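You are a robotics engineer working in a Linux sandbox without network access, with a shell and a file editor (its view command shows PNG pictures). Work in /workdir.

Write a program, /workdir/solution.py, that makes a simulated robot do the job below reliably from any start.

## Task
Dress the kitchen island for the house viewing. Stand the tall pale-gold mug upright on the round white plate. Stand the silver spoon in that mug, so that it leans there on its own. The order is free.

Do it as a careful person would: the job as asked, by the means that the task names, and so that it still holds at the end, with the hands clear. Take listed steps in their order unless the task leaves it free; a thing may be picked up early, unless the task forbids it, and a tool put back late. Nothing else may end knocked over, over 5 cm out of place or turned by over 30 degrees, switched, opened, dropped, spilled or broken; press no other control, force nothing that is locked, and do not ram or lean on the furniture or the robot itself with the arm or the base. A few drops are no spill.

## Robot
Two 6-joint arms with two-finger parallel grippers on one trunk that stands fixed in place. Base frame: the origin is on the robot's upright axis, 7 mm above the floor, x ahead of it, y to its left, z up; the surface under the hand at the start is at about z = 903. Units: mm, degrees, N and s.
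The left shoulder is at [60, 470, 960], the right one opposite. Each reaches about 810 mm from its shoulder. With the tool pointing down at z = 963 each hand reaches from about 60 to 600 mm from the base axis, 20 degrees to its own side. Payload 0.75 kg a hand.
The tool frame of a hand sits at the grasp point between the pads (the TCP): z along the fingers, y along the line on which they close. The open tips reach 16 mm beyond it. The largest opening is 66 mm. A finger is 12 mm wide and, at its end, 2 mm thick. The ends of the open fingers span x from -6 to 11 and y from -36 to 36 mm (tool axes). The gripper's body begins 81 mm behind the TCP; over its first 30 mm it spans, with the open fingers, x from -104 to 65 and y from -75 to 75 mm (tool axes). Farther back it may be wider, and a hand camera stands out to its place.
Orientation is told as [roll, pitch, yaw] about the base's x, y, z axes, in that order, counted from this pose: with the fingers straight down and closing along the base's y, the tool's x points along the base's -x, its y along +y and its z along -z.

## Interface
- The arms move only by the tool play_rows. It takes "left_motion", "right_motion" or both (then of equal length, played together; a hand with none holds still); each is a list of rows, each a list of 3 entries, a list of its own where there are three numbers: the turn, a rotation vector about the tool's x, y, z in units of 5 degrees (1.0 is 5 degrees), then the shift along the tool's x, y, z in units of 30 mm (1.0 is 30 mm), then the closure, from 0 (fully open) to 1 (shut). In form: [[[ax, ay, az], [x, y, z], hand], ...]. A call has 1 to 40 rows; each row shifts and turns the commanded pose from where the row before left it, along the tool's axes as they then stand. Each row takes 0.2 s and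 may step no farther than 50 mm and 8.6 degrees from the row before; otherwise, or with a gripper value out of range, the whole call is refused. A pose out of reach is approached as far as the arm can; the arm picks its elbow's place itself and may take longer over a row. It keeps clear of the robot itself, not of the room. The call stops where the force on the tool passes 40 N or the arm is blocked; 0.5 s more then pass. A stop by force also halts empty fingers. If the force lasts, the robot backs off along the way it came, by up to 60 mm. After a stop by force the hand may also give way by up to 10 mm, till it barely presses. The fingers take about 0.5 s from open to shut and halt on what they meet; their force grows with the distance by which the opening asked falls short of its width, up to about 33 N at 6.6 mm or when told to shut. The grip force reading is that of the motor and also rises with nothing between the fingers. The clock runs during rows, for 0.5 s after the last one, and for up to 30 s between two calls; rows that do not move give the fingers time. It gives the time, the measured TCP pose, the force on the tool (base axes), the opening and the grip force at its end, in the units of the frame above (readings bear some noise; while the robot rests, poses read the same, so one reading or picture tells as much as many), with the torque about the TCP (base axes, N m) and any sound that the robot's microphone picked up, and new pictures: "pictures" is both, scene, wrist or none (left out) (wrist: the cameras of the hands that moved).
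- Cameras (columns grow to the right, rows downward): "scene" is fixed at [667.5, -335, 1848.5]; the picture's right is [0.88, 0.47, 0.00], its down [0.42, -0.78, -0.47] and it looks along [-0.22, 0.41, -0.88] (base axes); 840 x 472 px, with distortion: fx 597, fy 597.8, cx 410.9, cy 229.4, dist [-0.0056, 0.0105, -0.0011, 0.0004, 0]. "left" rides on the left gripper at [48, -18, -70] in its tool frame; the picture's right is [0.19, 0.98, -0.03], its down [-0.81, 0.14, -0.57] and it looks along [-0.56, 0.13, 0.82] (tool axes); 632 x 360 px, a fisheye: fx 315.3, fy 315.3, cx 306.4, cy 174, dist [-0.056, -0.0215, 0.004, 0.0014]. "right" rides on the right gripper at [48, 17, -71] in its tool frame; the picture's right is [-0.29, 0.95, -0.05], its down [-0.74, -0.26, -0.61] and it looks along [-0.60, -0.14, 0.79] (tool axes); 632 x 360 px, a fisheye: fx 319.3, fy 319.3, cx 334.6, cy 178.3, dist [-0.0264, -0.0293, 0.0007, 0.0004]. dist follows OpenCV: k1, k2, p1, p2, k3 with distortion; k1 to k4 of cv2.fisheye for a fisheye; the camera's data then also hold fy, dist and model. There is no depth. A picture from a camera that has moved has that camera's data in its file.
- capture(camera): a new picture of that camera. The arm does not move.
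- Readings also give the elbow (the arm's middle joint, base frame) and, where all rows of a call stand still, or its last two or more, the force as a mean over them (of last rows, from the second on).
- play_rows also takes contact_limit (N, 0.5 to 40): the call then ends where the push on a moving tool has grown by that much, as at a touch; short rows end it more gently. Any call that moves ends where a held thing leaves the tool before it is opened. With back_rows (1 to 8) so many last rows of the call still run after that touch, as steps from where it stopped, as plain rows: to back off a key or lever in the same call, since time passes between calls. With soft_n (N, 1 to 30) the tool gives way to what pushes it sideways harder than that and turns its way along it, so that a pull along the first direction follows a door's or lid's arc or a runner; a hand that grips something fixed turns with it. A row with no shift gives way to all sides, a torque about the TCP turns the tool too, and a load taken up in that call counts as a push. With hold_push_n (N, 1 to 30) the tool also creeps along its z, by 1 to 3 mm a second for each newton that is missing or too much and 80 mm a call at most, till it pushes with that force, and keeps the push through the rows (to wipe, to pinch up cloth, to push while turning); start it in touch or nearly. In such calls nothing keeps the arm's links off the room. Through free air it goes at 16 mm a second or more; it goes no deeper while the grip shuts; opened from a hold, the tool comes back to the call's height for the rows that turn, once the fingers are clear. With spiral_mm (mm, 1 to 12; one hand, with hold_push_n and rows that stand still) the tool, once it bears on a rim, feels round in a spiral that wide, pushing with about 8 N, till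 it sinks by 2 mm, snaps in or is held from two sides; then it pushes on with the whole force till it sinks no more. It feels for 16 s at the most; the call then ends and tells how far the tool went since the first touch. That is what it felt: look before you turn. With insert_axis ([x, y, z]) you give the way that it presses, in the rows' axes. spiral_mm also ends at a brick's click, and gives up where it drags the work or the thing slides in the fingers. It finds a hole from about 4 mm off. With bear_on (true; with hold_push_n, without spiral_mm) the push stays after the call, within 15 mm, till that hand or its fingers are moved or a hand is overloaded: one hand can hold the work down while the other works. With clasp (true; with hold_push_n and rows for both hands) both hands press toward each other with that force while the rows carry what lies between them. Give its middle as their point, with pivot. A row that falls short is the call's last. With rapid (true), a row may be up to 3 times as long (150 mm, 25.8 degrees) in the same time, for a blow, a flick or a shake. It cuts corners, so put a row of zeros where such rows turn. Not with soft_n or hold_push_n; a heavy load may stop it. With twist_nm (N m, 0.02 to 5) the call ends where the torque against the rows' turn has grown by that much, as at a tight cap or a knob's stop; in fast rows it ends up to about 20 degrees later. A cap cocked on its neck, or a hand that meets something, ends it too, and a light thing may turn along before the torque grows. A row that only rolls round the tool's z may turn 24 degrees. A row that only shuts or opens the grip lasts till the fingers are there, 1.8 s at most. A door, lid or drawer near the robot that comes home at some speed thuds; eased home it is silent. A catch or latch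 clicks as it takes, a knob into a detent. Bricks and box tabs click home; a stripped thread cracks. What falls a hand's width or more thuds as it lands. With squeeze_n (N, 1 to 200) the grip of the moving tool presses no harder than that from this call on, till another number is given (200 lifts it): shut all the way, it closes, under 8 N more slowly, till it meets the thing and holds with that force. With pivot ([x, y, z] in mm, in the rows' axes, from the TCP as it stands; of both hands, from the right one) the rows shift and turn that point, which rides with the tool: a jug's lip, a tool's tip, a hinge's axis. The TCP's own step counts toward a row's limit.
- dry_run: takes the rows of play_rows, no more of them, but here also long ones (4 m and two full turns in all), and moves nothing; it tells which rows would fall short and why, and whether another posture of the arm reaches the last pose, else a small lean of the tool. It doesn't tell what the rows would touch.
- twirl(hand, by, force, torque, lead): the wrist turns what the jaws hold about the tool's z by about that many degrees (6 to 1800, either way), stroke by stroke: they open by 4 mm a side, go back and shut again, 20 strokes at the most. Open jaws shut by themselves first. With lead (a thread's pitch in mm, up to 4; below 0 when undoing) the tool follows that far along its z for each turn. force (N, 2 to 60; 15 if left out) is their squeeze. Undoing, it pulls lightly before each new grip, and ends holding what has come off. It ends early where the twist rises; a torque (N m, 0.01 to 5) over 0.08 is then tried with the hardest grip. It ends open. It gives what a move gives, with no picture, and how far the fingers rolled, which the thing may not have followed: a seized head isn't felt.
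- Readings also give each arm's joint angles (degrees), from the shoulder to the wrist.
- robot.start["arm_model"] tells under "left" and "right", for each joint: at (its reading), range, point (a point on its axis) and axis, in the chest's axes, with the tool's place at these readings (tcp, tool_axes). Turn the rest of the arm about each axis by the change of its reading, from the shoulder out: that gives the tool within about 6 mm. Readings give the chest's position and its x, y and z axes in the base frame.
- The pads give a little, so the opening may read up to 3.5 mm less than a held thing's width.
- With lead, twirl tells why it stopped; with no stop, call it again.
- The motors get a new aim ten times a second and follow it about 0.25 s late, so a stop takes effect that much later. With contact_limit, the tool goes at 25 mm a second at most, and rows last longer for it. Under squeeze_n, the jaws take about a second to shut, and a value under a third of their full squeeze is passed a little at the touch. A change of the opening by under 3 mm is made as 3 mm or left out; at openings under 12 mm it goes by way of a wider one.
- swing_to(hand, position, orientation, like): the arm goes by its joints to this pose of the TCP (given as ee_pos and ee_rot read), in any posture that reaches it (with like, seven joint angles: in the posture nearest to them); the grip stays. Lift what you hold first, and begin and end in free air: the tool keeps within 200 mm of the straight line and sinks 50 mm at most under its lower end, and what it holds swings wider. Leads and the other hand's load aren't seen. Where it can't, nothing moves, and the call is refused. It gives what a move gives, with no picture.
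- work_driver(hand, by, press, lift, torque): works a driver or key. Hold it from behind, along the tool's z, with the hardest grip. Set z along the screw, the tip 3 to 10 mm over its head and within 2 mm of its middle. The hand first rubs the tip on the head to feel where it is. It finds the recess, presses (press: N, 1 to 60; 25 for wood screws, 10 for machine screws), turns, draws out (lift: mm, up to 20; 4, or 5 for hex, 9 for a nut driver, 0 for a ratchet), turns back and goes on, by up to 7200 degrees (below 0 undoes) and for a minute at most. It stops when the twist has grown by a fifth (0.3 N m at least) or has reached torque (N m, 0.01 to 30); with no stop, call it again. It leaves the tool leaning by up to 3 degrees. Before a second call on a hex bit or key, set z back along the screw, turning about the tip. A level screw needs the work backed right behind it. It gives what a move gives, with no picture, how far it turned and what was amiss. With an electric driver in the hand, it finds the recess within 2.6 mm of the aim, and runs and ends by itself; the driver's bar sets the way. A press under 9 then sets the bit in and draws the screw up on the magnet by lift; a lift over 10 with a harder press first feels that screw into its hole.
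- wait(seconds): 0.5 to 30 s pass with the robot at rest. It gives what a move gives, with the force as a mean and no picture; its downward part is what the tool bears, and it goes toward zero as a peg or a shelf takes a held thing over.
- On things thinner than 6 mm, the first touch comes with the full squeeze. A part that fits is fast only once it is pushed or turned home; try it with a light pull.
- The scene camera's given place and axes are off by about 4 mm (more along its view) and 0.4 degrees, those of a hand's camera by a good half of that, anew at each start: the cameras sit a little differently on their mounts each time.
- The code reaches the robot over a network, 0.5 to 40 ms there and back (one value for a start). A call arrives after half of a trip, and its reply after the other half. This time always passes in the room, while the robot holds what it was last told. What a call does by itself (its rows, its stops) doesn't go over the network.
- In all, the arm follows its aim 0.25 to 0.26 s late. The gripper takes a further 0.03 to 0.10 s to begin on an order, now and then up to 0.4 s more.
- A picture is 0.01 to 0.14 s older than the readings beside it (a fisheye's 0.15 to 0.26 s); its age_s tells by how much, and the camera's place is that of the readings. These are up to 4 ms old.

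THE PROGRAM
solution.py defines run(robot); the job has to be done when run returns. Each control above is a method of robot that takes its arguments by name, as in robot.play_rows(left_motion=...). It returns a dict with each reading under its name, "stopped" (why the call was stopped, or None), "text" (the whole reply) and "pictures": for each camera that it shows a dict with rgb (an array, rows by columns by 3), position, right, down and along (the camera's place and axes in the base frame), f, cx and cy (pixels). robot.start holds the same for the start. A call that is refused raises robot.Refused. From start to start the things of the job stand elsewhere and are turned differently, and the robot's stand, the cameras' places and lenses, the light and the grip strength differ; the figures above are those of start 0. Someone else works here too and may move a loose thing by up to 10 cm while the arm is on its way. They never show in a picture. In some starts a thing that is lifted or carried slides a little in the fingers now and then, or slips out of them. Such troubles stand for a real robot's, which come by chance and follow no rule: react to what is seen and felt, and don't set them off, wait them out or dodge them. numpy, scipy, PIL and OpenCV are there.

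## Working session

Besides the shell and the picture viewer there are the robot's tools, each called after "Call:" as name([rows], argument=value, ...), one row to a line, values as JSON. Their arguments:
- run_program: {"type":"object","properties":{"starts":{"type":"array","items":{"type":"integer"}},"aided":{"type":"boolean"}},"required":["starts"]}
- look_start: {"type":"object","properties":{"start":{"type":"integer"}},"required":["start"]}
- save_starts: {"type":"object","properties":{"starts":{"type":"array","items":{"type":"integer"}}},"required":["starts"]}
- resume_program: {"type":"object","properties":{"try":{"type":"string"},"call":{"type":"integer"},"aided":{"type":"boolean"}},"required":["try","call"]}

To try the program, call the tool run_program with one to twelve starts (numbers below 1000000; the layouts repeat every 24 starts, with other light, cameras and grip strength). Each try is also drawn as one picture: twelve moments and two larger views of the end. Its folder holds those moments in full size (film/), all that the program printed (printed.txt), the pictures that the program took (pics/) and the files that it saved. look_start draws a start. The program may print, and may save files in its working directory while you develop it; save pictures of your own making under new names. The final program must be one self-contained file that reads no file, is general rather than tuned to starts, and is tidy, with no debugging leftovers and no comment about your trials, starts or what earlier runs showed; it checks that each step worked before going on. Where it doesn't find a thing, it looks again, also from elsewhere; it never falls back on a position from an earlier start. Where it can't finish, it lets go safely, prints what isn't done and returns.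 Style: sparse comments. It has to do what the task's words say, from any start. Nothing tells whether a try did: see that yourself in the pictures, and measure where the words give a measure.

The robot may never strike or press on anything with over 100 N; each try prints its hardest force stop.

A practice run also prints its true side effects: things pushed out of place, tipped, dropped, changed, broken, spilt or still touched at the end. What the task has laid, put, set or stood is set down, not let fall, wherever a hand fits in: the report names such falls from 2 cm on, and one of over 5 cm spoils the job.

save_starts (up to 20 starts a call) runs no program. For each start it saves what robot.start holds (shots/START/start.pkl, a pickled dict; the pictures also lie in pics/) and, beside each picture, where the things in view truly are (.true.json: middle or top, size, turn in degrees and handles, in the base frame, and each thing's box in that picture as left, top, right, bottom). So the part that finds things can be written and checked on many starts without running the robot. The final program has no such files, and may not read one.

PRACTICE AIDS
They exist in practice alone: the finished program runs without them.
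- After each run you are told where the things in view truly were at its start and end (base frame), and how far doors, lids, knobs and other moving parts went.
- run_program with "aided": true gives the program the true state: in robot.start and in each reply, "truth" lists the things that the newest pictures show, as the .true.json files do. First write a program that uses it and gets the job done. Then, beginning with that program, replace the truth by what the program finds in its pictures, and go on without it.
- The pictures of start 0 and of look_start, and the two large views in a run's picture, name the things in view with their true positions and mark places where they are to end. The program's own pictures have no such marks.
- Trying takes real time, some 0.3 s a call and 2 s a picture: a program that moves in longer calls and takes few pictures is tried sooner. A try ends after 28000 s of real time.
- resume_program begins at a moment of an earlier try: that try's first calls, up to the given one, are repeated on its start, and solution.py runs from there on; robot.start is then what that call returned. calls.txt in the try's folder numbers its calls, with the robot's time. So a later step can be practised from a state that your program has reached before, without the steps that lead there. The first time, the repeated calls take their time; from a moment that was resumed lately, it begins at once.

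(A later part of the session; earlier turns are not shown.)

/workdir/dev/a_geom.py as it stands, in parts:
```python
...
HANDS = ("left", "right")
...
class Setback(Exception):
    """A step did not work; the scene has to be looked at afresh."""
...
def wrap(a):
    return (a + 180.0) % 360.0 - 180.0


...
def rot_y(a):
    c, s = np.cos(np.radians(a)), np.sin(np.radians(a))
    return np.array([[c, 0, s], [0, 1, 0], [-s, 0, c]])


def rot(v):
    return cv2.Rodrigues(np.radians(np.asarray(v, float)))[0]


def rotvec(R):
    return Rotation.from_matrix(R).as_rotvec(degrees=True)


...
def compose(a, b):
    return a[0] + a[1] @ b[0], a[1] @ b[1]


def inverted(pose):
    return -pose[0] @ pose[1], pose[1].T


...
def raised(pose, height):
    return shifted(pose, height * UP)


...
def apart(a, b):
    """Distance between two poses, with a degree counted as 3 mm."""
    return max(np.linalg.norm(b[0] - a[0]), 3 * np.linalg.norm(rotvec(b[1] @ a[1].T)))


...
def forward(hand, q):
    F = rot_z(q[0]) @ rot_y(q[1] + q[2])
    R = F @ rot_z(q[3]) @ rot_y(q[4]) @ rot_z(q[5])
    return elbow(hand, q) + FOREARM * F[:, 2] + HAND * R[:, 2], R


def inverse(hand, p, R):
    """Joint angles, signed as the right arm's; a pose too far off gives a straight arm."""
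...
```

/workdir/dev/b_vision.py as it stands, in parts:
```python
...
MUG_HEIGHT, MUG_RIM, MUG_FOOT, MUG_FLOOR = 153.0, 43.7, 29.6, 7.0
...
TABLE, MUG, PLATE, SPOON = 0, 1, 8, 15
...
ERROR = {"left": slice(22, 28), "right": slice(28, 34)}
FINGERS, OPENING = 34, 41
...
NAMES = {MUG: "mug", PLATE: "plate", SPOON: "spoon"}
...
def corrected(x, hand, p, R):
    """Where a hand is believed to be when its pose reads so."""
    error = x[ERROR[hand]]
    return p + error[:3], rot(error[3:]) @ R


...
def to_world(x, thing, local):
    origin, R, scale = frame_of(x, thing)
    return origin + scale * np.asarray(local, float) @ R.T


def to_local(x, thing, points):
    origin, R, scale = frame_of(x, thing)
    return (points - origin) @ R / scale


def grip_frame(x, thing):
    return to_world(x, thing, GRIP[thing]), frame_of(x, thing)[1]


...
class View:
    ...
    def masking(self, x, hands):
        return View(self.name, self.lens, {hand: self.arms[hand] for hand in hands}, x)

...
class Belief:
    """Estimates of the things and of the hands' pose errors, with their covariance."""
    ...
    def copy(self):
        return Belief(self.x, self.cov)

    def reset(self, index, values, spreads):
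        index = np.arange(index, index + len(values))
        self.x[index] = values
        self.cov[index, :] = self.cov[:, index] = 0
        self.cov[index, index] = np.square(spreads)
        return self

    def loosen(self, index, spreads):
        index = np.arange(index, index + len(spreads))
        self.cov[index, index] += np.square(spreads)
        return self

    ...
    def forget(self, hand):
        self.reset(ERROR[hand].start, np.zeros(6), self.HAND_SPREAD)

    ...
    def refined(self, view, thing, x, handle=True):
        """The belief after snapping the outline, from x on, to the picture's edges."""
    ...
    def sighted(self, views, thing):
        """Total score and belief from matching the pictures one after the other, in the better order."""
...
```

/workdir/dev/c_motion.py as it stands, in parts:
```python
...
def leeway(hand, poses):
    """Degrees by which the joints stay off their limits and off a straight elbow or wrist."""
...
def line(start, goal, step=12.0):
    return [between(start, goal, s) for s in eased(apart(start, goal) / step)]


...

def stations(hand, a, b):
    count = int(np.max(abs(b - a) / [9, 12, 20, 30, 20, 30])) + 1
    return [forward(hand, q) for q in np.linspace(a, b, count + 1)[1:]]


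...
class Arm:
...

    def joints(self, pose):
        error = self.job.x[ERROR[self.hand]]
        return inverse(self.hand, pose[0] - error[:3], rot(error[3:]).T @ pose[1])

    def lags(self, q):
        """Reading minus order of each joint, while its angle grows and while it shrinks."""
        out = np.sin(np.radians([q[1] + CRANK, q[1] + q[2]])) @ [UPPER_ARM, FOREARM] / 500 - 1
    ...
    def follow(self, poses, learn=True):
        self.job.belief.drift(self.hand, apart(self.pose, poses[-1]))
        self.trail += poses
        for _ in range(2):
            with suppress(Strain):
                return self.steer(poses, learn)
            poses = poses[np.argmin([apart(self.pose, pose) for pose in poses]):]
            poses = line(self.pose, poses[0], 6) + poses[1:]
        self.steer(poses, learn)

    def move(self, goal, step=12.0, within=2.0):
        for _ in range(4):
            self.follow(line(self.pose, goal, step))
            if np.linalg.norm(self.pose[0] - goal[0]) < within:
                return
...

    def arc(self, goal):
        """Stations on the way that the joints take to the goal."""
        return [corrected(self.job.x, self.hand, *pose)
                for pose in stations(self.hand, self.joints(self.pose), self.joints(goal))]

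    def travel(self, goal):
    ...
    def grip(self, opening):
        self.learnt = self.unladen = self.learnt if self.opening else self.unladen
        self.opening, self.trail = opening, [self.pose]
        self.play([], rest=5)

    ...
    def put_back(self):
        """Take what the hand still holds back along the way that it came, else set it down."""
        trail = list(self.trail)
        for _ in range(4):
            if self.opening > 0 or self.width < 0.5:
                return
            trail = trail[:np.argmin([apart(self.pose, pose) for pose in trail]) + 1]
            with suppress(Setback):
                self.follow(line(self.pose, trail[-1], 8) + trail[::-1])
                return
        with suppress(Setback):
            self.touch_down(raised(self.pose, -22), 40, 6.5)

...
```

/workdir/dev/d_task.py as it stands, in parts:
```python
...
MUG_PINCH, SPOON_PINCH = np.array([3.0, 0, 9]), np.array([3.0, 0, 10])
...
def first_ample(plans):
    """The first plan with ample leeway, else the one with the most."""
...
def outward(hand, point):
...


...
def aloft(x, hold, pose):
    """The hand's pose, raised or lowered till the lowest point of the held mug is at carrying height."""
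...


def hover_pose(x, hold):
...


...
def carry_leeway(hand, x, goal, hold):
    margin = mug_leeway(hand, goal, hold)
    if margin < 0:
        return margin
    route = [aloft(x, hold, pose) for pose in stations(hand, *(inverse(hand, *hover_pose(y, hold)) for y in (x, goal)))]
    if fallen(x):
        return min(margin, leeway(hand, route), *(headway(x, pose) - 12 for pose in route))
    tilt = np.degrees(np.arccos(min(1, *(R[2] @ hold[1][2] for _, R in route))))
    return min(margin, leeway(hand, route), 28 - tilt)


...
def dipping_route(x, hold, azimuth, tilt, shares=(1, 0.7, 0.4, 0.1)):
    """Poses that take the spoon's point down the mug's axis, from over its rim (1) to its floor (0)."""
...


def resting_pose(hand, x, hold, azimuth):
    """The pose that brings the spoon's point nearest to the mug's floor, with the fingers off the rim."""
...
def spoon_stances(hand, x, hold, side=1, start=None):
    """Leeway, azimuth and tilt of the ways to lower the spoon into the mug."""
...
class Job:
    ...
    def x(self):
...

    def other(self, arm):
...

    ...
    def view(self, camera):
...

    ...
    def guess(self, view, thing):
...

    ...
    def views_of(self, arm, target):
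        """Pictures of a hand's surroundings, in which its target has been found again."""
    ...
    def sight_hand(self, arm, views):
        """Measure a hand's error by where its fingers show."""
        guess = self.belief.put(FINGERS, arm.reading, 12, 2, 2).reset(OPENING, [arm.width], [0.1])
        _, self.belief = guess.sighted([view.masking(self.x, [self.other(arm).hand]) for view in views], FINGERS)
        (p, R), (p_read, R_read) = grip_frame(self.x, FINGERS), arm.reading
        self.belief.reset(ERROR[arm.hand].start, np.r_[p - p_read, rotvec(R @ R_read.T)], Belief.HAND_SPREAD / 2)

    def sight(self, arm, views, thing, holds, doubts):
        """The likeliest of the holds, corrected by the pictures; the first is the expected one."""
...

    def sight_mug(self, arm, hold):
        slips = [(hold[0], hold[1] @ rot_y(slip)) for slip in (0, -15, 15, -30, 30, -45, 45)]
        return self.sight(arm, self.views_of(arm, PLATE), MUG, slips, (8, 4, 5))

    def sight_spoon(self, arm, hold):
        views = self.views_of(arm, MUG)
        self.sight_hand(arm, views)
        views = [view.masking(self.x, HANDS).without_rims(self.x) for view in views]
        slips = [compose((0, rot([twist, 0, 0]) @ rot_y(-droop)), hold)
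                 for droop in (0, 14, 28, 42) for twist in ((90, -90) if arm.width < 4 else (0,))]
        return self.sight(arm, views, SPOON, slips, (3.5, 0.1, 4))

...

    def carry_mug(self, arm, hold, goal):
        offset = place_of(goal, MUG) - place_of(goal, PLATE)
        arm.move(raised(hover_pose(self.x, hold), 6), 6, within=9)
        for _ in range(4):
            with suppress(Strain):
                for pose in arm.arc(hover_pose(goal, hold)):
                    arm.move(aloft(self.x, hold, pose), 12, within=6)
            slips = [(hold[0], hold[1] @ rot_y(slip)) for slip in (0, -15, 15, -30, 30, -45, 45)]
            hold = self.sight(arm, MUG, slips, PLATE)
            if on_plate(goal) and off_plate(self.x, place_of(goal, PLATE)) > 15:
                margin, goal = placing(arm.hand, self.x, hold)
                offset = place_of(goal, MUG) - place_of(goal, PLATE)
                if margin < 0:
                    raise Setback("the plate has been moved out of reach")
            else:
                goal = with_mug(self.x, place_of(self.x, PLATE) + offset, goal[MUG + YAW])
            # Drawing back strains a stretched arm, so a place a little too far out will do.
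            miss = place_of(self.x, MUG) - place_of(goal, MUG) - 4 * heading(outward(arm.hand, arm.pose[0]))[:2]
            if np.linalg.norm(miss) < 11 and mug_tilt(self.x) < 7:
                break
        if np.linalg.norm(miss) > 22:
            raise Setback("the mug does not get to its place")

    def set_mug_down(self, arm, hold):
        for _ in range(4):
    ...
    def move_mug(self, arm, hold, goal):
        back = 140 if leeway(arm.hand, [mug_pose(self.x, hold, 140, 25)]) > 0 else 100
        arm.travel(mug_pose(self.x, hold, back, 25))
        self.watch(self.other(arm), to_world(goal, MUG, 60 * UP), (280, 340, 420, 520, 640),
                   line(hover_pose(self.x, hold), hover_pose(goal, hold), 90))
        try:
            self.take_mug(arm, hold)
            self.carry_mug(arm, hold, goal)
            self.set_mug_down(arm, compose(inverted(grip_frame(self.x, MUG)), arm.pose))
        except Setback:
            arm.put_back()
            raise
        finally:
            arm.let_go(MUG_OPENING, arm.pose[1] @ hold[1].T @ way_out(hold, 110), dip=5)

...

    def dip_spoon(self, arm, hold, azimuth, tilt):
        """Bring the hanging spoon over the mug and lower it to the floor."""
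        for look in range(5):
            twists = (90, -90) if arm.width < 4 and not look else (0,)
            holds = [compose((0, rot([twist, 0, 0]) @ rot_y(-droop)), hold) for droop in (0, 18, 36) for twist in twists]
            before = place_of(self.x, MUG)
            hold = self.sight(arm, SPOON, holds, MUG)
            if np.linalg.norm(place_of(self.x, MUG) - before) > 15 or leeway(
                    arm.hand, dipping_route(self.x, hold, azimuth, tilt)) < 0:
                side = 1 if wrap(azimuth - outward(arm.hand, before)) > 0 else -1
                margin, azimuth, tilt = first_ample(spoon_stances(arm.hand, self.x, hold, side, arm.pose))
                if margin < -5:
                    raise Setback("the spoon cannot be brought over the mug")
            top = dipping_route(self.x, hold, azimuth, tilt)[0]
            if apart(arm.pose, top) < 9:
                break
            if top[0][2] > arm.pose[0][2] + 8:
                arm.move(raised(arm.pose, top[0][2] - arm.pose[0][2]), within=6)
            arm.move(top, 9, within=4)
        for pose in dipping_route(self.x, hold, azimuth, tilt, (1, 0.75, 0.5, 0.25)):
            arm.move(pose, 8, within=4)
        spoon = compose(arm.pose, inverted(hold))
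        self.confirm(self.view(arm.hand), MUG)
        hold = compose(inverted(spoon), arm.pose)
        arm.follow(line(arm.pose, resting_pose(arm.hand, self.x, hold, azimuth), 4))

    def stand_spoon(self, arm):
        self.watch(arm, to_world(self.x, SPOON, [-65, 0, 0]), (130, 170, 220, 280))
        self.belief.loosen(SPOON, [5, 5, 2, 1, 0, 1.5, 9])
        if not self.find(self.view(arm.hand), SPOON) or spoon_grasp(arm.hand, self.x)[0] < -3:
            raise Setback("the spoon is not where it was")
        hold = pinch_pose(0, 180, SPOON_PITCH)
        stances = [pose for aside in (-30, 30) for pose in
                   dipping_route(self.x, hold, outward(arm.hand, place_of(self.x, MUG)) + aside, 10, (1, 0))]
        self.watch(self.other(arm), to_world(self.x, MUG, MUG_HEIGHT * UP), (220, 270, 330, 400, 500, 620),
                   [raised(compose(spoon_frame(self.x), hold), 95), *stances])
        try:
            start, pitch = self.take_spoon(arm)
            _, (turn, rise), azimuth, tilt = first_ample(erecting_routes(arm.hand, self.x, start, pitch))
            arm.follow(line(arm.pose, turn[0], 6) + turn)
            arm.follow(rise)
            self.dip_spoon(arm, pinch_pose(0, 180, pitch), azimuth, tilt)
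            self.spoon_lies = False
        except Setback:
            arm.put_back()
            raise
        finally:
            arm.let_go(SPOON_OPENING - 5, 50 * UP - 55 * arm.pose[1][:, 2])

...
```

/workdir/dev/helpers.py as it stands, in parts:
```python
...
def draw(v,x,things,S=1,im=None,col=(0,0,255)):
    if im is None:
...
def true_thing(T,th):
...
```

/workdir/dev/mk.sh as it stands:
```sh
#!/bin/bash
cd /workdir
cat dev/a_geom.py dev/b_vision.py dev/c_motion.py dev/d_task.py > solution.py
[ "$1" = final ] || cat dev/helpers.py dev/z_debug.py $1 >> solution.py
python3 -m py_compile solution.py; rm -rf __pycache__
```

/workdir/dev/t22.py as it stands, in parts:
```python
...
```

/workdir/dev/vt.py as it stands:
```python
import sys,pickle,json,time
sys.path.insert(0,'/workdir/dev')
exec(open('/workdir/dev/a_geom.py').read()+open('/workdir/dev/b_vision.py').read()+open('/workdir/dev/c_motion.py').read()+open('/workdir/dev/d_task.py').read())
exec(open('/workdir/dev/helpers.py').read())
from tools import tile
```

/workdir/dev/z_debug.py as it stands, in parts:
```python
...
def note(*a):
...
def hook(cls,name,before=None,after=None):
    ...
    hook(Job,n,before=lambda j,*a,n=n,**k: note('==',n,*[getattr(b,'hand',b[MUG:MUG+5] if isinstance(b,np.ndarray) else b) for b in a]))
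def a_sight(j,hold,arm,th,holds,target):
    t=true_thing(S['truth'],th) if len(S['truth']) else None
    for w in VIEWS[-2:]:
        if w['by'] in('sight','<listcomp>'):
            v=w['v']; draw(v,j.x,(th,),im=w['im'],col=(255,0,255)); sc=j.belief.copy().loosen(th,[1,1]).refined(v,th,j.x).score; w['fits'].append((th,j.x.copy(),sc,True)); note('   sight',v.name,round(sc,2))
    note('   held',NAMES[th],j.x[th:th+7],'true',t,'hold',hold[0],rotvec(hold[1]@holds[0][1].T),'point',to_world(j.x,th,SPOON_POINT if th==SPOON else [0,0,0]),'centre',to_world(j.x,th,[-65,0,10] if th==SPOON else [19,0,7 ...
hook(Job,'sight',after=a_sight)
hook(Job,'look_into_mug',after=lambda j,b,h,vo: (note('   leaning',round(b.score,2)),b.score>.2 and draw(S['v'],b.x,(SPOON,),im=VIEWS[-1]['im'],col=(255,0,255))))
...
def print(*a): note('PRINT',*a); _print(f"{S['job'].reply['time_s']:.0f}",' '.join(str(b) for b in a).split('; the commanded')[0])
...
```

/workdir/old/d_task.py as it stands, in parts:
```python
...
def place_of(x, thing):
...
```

View /tmp/o.png

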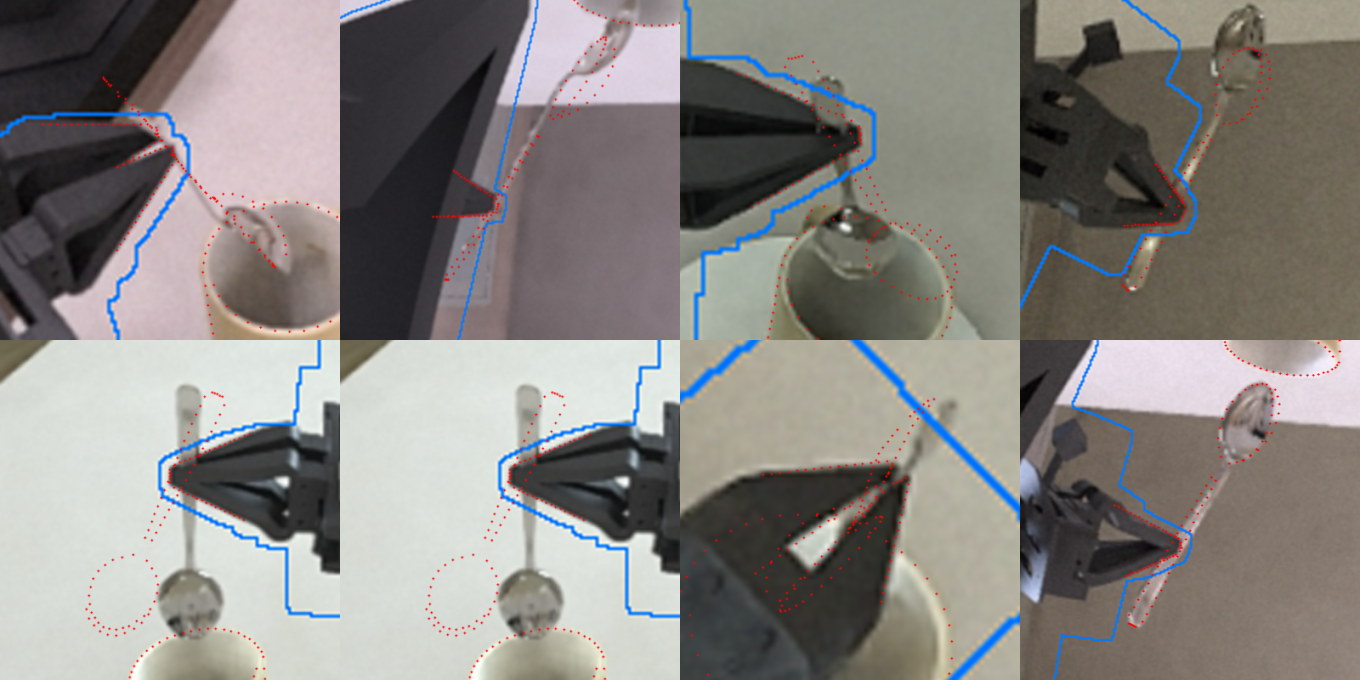

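```bash
cd /workdir && cat > /tmp/p.py <<'E'
import sys; sys.path.insert(0,'/workdir/dev')
import vt
f=vt.Belief.matched
def g(s,v,th,*a,**k):
    r=f(s,v,th,*a,**k)
    if th==vt.SPOON: print(v.name[0],'%.2f'%r.score,vt.np.int_(r.x[18:22]),end='; ')
    return r
vt.Belief.matched=g
exec(open('/workdir/dev/t22.py').read())
E
python3 /tmp/p.py "[('045_109',30),('043_104',104)]"
```

```text
s 0.12 [ 97 310  95  27]; s 0.17 [ 97 303  80 -23]; s 0.05 [ 97 311  99  44]; s 0.06 [ 97 314  83 -45]; s 0.04 [ 97 309  99  58]; s 0.03 [ 97 310  80 -60]; s 0.04 [ 97 304 107  72]; s 0.04 [ 97 310  73 -73]; [13.8  4.3 10.3 -0.4  0.   0.1  0.   0.   0.   0.   0.   0. ]
s 0.07 [ 88 281 100  37]; l 0.36 [ 88 284  93  30]; l 0.36 [ 88 284  93  30]; s 0.10 [ 88 283  93  30]; s 0.07 [ 88 306  75 -37]; l 0.24 [ 88 274  79 -35]; l 0.24 [ 88 274  79 -35]; s 0.07 [ 88 306  75 -37]; s 0.07 [ 88 291 104  50]; l 0.23 [ 88 280  97  41]; l 0.23 [ 88 280  97  41]; s 0.07 [ 88 291 104  50]; s 0.08 [ 88 292  73 -52]; l 0.10 [ 88 300  76 -49]; l 0.10 [ 88 300  76 -49]; s 0.08 [ 88 292  73 -52]; s 0.06 [ 88 306 109  63]; l 0.10 [ 88 292 110  63]; l 0.10 [ 88 292 110  63]; s 0.06 [ 88 306 109  63]; s 0.08 [ 88 288  67 -64]; l 0.08 [ 88 296  66 -66]; l 0.08 [ 88 296  66 -66]; s 0.08 [ 88 288  67 -64]; s 0.06 [ 88 290 137  76]; l 0.08 [ 88 280 137  76]; l 0.08 [ 88 280 137  76]; s 0.06 [ 88 290 137  76]; s 0.08 [ 88 291  41 -76]; l 0.08 [ 88 282  42 -76]; l 0.08 [ 88 282  42 -76]; s 0.08 [ 88 291  41 -76]; [-13.7   3.2   3.5  -4.5  -2.5   2.4   7.8  -7.3  -4.9   0.4   0.8  -0.9]
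```

```bash
cd /workdir && python3 - <<'E'
import sys; sys.path.insert(0,'dev'); from ed import sub
sub('d',("for droop in (0, 14, 28, 42) for","for droop in (0, 14, -14, 28, 42) for"),
('''            slips = [(hold[0], hold[1] @ rot_y(slip)) for slip in (0, -15, 15, -30, 30, -45, 45)]
            hold = self.sight(arm, MUG, slips, PLATE)
''','''            hold = self.sight_mug(arm, grasp)
'''),
('''    def carry_mug(self, arm, hold, goal):
        offset = place_of(goal, MUG) - place_of(goal, PLATE)
''','''    def carry_mug(self, arm, grasp, goal):
        """Bring the mug over its new place; gives the hold as it is by then."""
        hold, offset = grasp, place_of(goal, MUG) - place_of(goal, PLATE)
'''),
('''            raise Setback("the mug does not get to its place")
''','''            raise Setback("the mug does not get to its place")
        return hold
'''),
('''            self.carry_mug(arm, hold, goal)
            self.set_mug_down(arm, compose(inverted(grip_frame(self.x, MUG)), arm.pose))
''','''            self.set_mug_down(arm, self.carry_mug(arm, hold, goal))
'''))
s=open('dev/d_task.py').read()
i=s.index('    def dip_spoon('); j=s.index('    def stand_spoon(')
sub('d',(s[i:j],'''    def dip_spoon(self, arm, grasp, azimuth, tilt):
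        """Bring the hanging spoon over the mug and lower it to the floor."""
        for _ in range(6):
            before = place_of(self.x, MUG)
            hold = self.sight_spoon(arm, grasp)
            moved = np.linalg.norm(place_of(self.x, MUG) - before) > 15
            if moved or leeway(arm.hand, dipping_route(self.x, hold, azimuth, tilt)) < 0:
                side = 1 if wrap(azimuth - outward(arm.hand, before)) > 0 else -1
                margin, azimuth, tilt = first_ample(spoon_stances(arm.hand, self.x, hold, side, arm.pose))
                if margin < -5:
                    raise Setback("the spoon cannot be brought over the mug")
            top = dipping_route(self.x, hold, azimuth, tilt)[0]
            if apart(arm.pose, top) < 10:
                break
            if top[0][2] > arm.pose[0][2] + 8:
                arm.move(raised(arm.pose, top[0][2] - arm.pose[0][2]), within=6)
            arm.move(top, 9, within=4)
        for pose in dipping_route(self.x, hold, azimuth, tilt, (1, 0.75, 0.5, 0.25)):
            arm.move(pose, 8, within=4)
        self.sight_hand(arm, self.views_of(arm, MUG))
        if np.hypot(*to_local(self.x, MUG, compose(arm.pose, inverted(hold))[0])[:2]) > MUG_RIM + 5:
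            raise Setback("the spoon has gone down beside the mug")
        arm.follow(line(arm.pose, resting_pose(arm.hand, self.x, hold, azimuth), 4))

'''),
('''        _, self.belief = guess.sighted([view.masking(self.x, [self.other(arm).hand]) for view in views], FINGERS)
        (p, R), (p_read, R_read) = grip_frame(self.x, FINGERS), arm.reading
        self.belief.reset(ERROR[arm.hand].start, np.r_[p - p_read, rotvec(R @ R_read.T)], Belief.HAND_SPREAD / 2)
''','''        total, belief = guess.sighted([view.masking(self.x, [self.other(arm).hand]) for view in views], FINGERS)
        (p, R), (p_read, R_read) = grip_frame(belief.x, FINGERS), arm.reading
        if total:
            error = np.r_[p - p_read, rotvec(R @ R_read.T)]
            self.belief = belief.reset(ERROR[arm.hand].start, error, Belief.HAND_SPREAD / 2)
'''),
('''            arm.follow(rise)
''','''            self.belief.forget(arm.hand)
            arm.follow(rise)
'''))
sub('c',
('''    def joints(self, pose):
        error = self.job.x[ERROR[self.hand]]
        return inverse(self.hand, pose[0] - error[:3], rot(error[3:]).T @ pose[1])
''','''    def joints(self, pose):
        return inverse(self.hand, *corrected(-self.job.x, self.hand, *pose))

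    def poses(self, joints):
        return [corrected(self.job.x, self.hand, *forward(self.hand, q)) for q in joints]
'''),
("        self.trail += poses\n","        self.trail += map(self.joints, poses)\n"),
("opening, [self.pose]\n","opening, [self.joints(self.pose)]\n"),
("trail = list(self.trail)","trail = self.poses(self.trail)"),
('''        return [corrected(self.job.x, self.hand, *pose)
                for pose in stations(self.hand, self.joints(self.pose), self.joints(goal))]
''','''        return self.poses(stations(self.joints(self.pose), self.joints(goal)))
'''),
('''def stations(hand, a, b):
    count = int(np.max(abs(b - a) / [9, 12, 20, 30, 20, 30])) + 1
    return [forward(hand, q) for q in np.linspace(a, b, count + 1)[1:]]
''','''def stations(a, b):
    return np.linspace(a, b, int(np.max(abs(b - a) / [9, 12, 20, 30, 20, 30])) + 2)[1:]
'''))
sub('d',('''    route = [aloft(x, hold, pose) for pose in stations(hand, *(inverse(hand, *hover_pose(y, hold)) for y in (x, goal)))]
''','''    ends = inverse(hand, *hover_pose(x, hold)), inverse(hand, *hover_pose(goal, hold))
    route = [aloft(x, hold, forward(hand, q)) for q in stations(*ends)]
'''))
s=open('dev/z_debug.py').read()
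i=s.index('def a_sight'); j=s.index("hook(Job,'sight'")
sub('z',(s[i:j],'''def a_sight(j,hold,arm,views,th,holds,doubts):
    T=S['truth']; T=T['things'] if isinstance(T,dict) and T else T; t=true_thing(T,th) if len(T) else None; sc=[]
    for w in VIEWS[-len(views):]:
        v=w['v'].masking(j.x,HANDS); draw(v,j.x,(th,),im=w['im'],col=(255,0,255)); sc.append(round(j.belief.copy().loosen(th,[1,1]).refined(v,th,j.x).score*100)); w['fits'].append((th,j.x.copy(),sc[-1]/100,True))
    c=[a['centre'] for a in T if a['name']=={MUG:'latte mug',SPOON:'spoon'}[th]]
    note('   held',NAMES[th],sc,j.x[th:th+7],'err',to_world(j.x,th,[-65,0,10] if th==SPOON else [19,0,77])-c[0] if c else None,'slip',hold[0]-holds[0][0],rotvec(hold[1]@holds[0][1].T))
def a_hand(j,r,arm,views):
    sc=[]
    for w in VIEWS[-len(views):]:
        v=w['v'].masking(j.x,[j.other(arm).hand]); draw(v,j.x,(FINGERS,),im=w['im'],col=(0,255,255)); sc.append(round(j.belief.copy().loosen(FINGERS,[1,1]).refined(v,FINGERS,j.x).score*100))
    note('   held hand',sc,j.x[ERROR[arm.hand]],'off axis',np.hypot(*to_local(j.x,MUG,arm.pose[0]+arm.pose[1]@SPOON_PINCH)[:2]).round())
hook(Job,'sight_hand',after=a_hand)
'''))
E
dev/mk.sh; export OMP_NUM_THREADS=1; python3 dev/t17.py '04[3-7]*' '03[0-5]*'
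```

```text
 112 med [-0.5 -0.6 -0.4  0.9  0.1  0.7  1.   8.8 -2.   0.3 -0.5 -0.  -3.1  0.1] p50 [1.9 2.3 4.1] p90 [4.6 6.1 9.5] max [11.   9.8 17.4]
   045_112 48 [-4  1  3 -9 14  5  1  1  0 -9 -5 89  1  2]
   045_109 31 [ -2   2  -1  -8  13   0   0   1   0  -3 -10  89   4   2]
   045_112 50 [ -4   1   2  -7  12   3   1   1   0 -10  -6  89   1   1]
   045_109 29 [  0   1  -1  -5  16  -3   0   1   0  -4 -10  90   5   1]
   046_107 35 [-1  4  3 -3 13  6  1  9 -1  0  0  0 -1  2]
   043_97 13 [-10  -1   8  -5  -3   9   1   9  -3  10   4   1  -4  -3]
   046_109 16 [-2  6  1  0  9  0  0  9 -1  0  2  0 -1  0]
```

```bash
cd /workdir && ls dev && wc -l dev/[a-d]_*.py && cat dev/mk.sh && cat dev/c_motion.py
```

```text
a_geom.py
b_vision.py
base0.py
c_motion.py
crop.py
d_task.py
e1.py
e2.py
e3.py
e4.py
e5.py
e6.py
e7.py
ed.py
ev.sh
helpers.py
lagfit.py
lg.sh
mk.sh
p5.sh
shape.py
sheet.py
sm.sh
t1.py
t10.py
t11.py
t12.py
t13.py
t14.py
t15.py
t16.py
t17.py
t18.py
t19.py
t2.py
t20.py
t21.py
t22.py
t3.py
t4.py
t5.py
t6.py
t7.py
t8.py
t9.py
tools.py
vt.py
x1.py
x10.py
x2.py
x3.py
x4.py
x5.py
x6.py
x7.py
x8.py
x9.py
z_debug.py
  161 dev/a_geom.py
  545 dev/b_vision.py
  228 dev/c_motion.py
  663 dev/d_task.py
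 1597 total
#!/bin/bash
cd /workdir
cat dev/a_geom.py dev/b_vision.py dev/c_motion.py dev/d_task.py > solution.py
[ "$1" = final ] || cat dev/helpers.py dev/z_debug.py $1 >> solution.py
python3 -m py_compile solution.py; rm -rf __pycache__


# ------------------------------------------------------------------ motion

JOINT_LOW = np.array([-130, -90, 37, -150, 12, -166])
JOINT_HIGH = np.array([130, 66, 168, 150, 121, 166])
JOINT_ENDS = [-170, -100, 30, -173, 0, -173], [170, 69, 175, 173, 125, 173]


def leeway(hand, poses):
    """Degrees by which the joints stay off their limits and off a straight elbow or wrist."""
    q = np.array([inverse(hand, *pose) for pose in poses])
    margins = np.minimum(q - JOINT_LOW, JOINT_HIGH - q)
    margins[:, 2] = np.minimum(margins[:, 2], 0.45 * margins[:, 2])
    straight = q[:, 4] < 28
    margins[straight, 3:] = np.maximum(margins[straight, 3:], margins[straight, 3:] / 10)
    return margins.min()


def eased(steps):
    s = np.linspace(0, 1, int(1.5 * steps) + 2)[1:]
    return s * s * (3 - 2 * s)


def line(start, goal, step=12.0):
    return [between(start, goal, s) for s in eased(apart(start, goal) / step)]


def joint_line(hand, a, b, pace=1.0):
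    return [forward(hand, a + s * (b - a)) for s in eased(np.max(abs(b - a) / [5, 5, 6, 10, 8, 10]) / pace)]


def stations(a, b):
    return np.linspace(a, b, int(np.max(abs(b - a) / [9, 12, 20, 30, 20, 30])) + 2)[1:]


def gentle_step(q):
    """Degrees a row for each joint: the straighter the arm, the sooner a jerk reads as a push."""
    haste = 1 + (max(q[2] - 56, 0) / 9) ** 2
    return np.array([8, 0.5 * haste, 0.35 * haste, 12, 12, 12])


def swept(hand, poses):
    return np.vstack([hull for pose in poses for hull in arm_hulls(hand, *pose, FULL_OPENING)])


def off_mug(x, points, headroom=70, handle=32):
    """Least gap between the points and the mug, with headroom for a spoon in it."""
    local = to_local(x, MUG, points)
    beside = np.hypot(local[:, 0] - np.clip(local[:, 0], 0, handle), local[:, 1]) - 48
    return np.max([beside, local[:, 2] - MUG_HEIGHT - headroom, -local[:, 2]], axis=0).min()


def room(x, hand, poses):
    """Least gap between the arm and the mug or the flat things on the island."""
    points = swept(hand, poses)
    return min(off_mug(x, points), np.maximum(points[:, 2] - x[TABLE] - PLATE_HEIGHT, 230 - points[:, 0]).min())


class Arm:
    """One arm, steered in believed true poses, with the give of its joints made up for."""

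    def __init__(self, job, hand):
        self.job, self.hand = job, hand
        self.order, self.opening, self.trail = self.reading, FULL_OPENING, []
        self.learnt = self.unladen = np.zeros((2, 6))
        self.astray = False
        self.home = np.array([270.0, 690.0 * SIDE[hand], 1150.0]), aim(25 * SIDE[hand], 80)
        self.mount = mount_offset(job.picture(hand), *self.reading, self.width)

    @property
    def reading(self):
        turn = Rotation.from_euler("xyz", self.job.reply[self.hand + "_ee_rot"], degrees=True)
        return np.array(self.job.reply[self.hand + "_ee_pos"], float), turn.as_matrix() @ TOOL_DOWN

    @property
    def pose(self):
        return corrected(self.job.x, self.hand, *self.reading)

    @property
    def width(self):
        return self.job.reply[self.hand + "_width"]

    @property
    def parked(self):
        return apart(self.reading, self.home) < 60

    def joints(self, pose):
        return inverse(self.hand, *corrected(-self.job.x, self.hand, *pose))

    def poses(self, joints):
        return [corrected(self.job.x, self.hand, *forward(self.hand, q)) for q in joints]

    def lags(self, q):
        """Reading minus order of each joint, while its angle grows and while it shrinks."""
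        out = np.sin(np.radians([q[1] + CRANK, q[1] + q[2]])) @ [UPPER_ARM, FOREARM] / 500 - 1
        return self.learnt + [[-0.2, -0.1 + 1.6 * out, -0.6 - 0.9 * out, 0, 0, 0],
                              [0.2, 2.5 + 3.5 * out, 0.4 - 1.7 * out, 0, 0, 0]]

    def call(self, control, **arguments):
        try:
            reply = self.job.reply = getattr(self.job.robot, control)(**arguments)
        except self.job.robot.Refused as refusal:
            raise Setback(str(refusal)) from refusal
        if reply["stopped"] or "out of reach" in reply["text"]:
            self.order, self.astray = self.reading, not reply["stopped"]
            reason = reply["stopped"] or f"a pose is out of the {self.hand} hand's reach"
            strained = "force" in reason and inverse(self.hand, *self.order)[2] < 75
            raise (Strain if strained else Setback)(reason)

    def play(self, orders, rest=1):
        rows, closure = [], 1 - self.opening / FULL_OPENING
        for p, R in orders:
            shift, turn = p - self.order[0], rotvec(self.order[1].T @ R)
            parts = int(max(np.linalg.norm(shift) / 48, np.linalg.norm(turn) / 8.4)) + 1
            for i in range(parts):
                axes = self.order[1] @ rot(turn * i / parts)
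                rows.append([(turn / parts / 5).tolist(), (shift @ axes / parts / 30).tolist(), closure])
            self.order = p, R
        rows += [[[0, 0, 0], [0, 0, 0], closure]] * rest
        for first in range(0, len(rows), 40):
            self.call("play_rows", **{self.hand + "_motion": rows[first:first + 40]})

    def steer(self, poses, learn):
        q, distance = inverse(self.hand, *self.reading), apart(self.pose, poses[-1])
        orders = [inverse(self.hand, *self.order)]
        lag = wrap(q - orders[0])
        for pose in poses:
            goal = np.clip(self.joints(pose), *JOINT_ENDS)
            bounds = self.lags(goal)
            lag, q = np.clip(lag - 12 * wrap(goal - q), *bounds), goal
            step = wrap(np.clip(q - lag, *JOINT_ENDS) - orders[-1])
            parts = int(np.max(abs(step) / gentle_step(q))) + 1
            orders.extend(orders[-1] + np.linspace(0, step, parts + 1)[1:])
        self.play([forward(self.hand, order) for order in orders[1:]])
        if learn:
            miss = np.clip(wrap(inverse(self.hand, *self.reading) - q), -1.5, 1.5)
            self.learnt = np.clip(self.learnt + np.where(lag == bounds, 1.0, min(distance / 60, 0.5)) * miss, -3, 3)

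    def follow(self, poses, learn=True):
        self.job.belief.drift(self.hand, apart(self.pose, poses[-1]))
        self.trail += map(self.joints, poses)
        for _ in range(2):
            with suppress(Strain):
                return self.steer(poses, learn)
            poses = poses[np.argmin([apart(self.pose, pose) for pose in poses]):]
            poses = line(self.pose, poses[0], 6) + poses[1:]
        self.steer(poses, learn)

    def move(self, goal, step=12.0, within=2.0):
        for _ in range(4):
            self.follow(line(self.pose, goal, step))
            if np.linalg.norm(self.pose[0] - goal[0]) < within:
                return
        if np.linalg.norm(self.pose[0] - goal[0]) > 2 * within + 3:
            raise Setback(f"the {self.hand} hand does not get to its place")

    def arc(self, goal):
        """Stations on the way that the joints take to the goal."""
        return self.poses(stations(self.joints(self.pose), self.joints(goal)))

    def travel(self, goal):
        """Go by the joints through free air, lifting the whole arm as far as the things require."""
        self.job.belief.forget(self.hand)
        start, end = self.joints(self.pose), self.joints(goal)
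        routes = []
        for lifts in np.ndindex(3, 3):
            stops = [start, *(q - np.eye(6)[1] * np.clip(q[1] + q[2] / 2 - 7, 0, 15 * n)
                              for q, n in zip((start, end), lifts)), end]
            route = [pose for a, b in zip(stops, stops[1:]) for pose in joint_line(self.hand, a, b)]
            gaps = [min(room(self.job.x, self.hand, [pose]), 90) for pose in route[::2]]
            routes.append((min(gaps) + 0.3 * np.mean(gaps) - 2 * sum(lifts), route))
        self.opening = FULL_OPENING
        self.follow(best(routes)[1])

    def park(self):
        if not self.parked:
            with suppress(Setback):
                self.travel(self.home)
        if self.astray or not self.parked or self.job.reply[self.hand + "_joint angles"][5] < 0:
            turn = Rotation.from_matrix(self.home[1] @ TOOL_DOWN).as_euler("xyz", degrees=True)
            posture = np.insert(inverse(self.hand, *self.home), 2, 0)
            posture[::2] *= -SIDE[self.hand]
            self.call("swing_to", hand=self.hand, position=self.home[0].tolist(), orientation=turn.tolist(),
                      like=posture.tolist())
            self.order, self.astray = self.home, False

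    def grip(self, opening):
        self.learnt = self.unladen = self.learnt if self.opening else self.unladen
        self.opening, self.trail = opening, [self.joints(self.pose)]
        self.play([], rest=5)

    def touch_down(self, goal, beyond, firmness):
        """Sink to the goal, or at most that far beyond it, till something bears the hand."""
        top = int(np.clip(self.pose[0][2] - goal[0][2], 6, 22))
        self.follow(line(self.pose, raised(goal, top), 6))
        forces, heights = [], [np.inf, np.inf]
        for level in range(top - 4, -beyond - 12, -4):
            self.follow(line(raised(goal, level + 4), raised(goal, level), 3), learn=False)
            forces.append(self.job.reply[self.hand + "_wrist_force"][2])
            heights.append(self.pose[0][2] - goal[0][2])
            support = heights[-1] - level + 0.6 * (forces[-1] - np.median(forces))
            doubt = 0.7 * max(heights[-1] - 0.4 * beyond, 0) + 3 * max(heights[-3] - heights[-1] - 3, 0)
            if support > firmness + min(doubt, 14) or heights[-1] < -beyond:
                return

    def put_back(self):
        """Take what the hand still holds back along the way that it came, else set it down."""
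        trail = self.poses(self.trail)
        for _ in range(4):
            if self.opening > 0 or self.width < 0.5:
                return
            trail = trail[:np.argmin([apart(self.pose, pose) for pose in trail]) + 1]
            with suppress(Setback):
                self.follow(line(self.pose, trail[-1], 8) + trail[::-1])
                return
        with suppress(Setback):
            self.touch_down(raised(self.pose, -22), 40, 6.5)

    def let_go(self, opening, way_out, dip=0.0):
        """Open the fingers, then back off as far as the arm can."""
        with suppress(Setback):
            self.grip(max(opening, self.opening))
        route = line(raised(self.pose, -dip), shifted(self.pose, way_out), 8)
        while len(route) > 1 and leeway(self.hand, route[-1:]) < min(leeway(self.hand, route[:1]), 0) - 18:
            route.pop()
        with suppress(Setback):
            self.follow(route)
```

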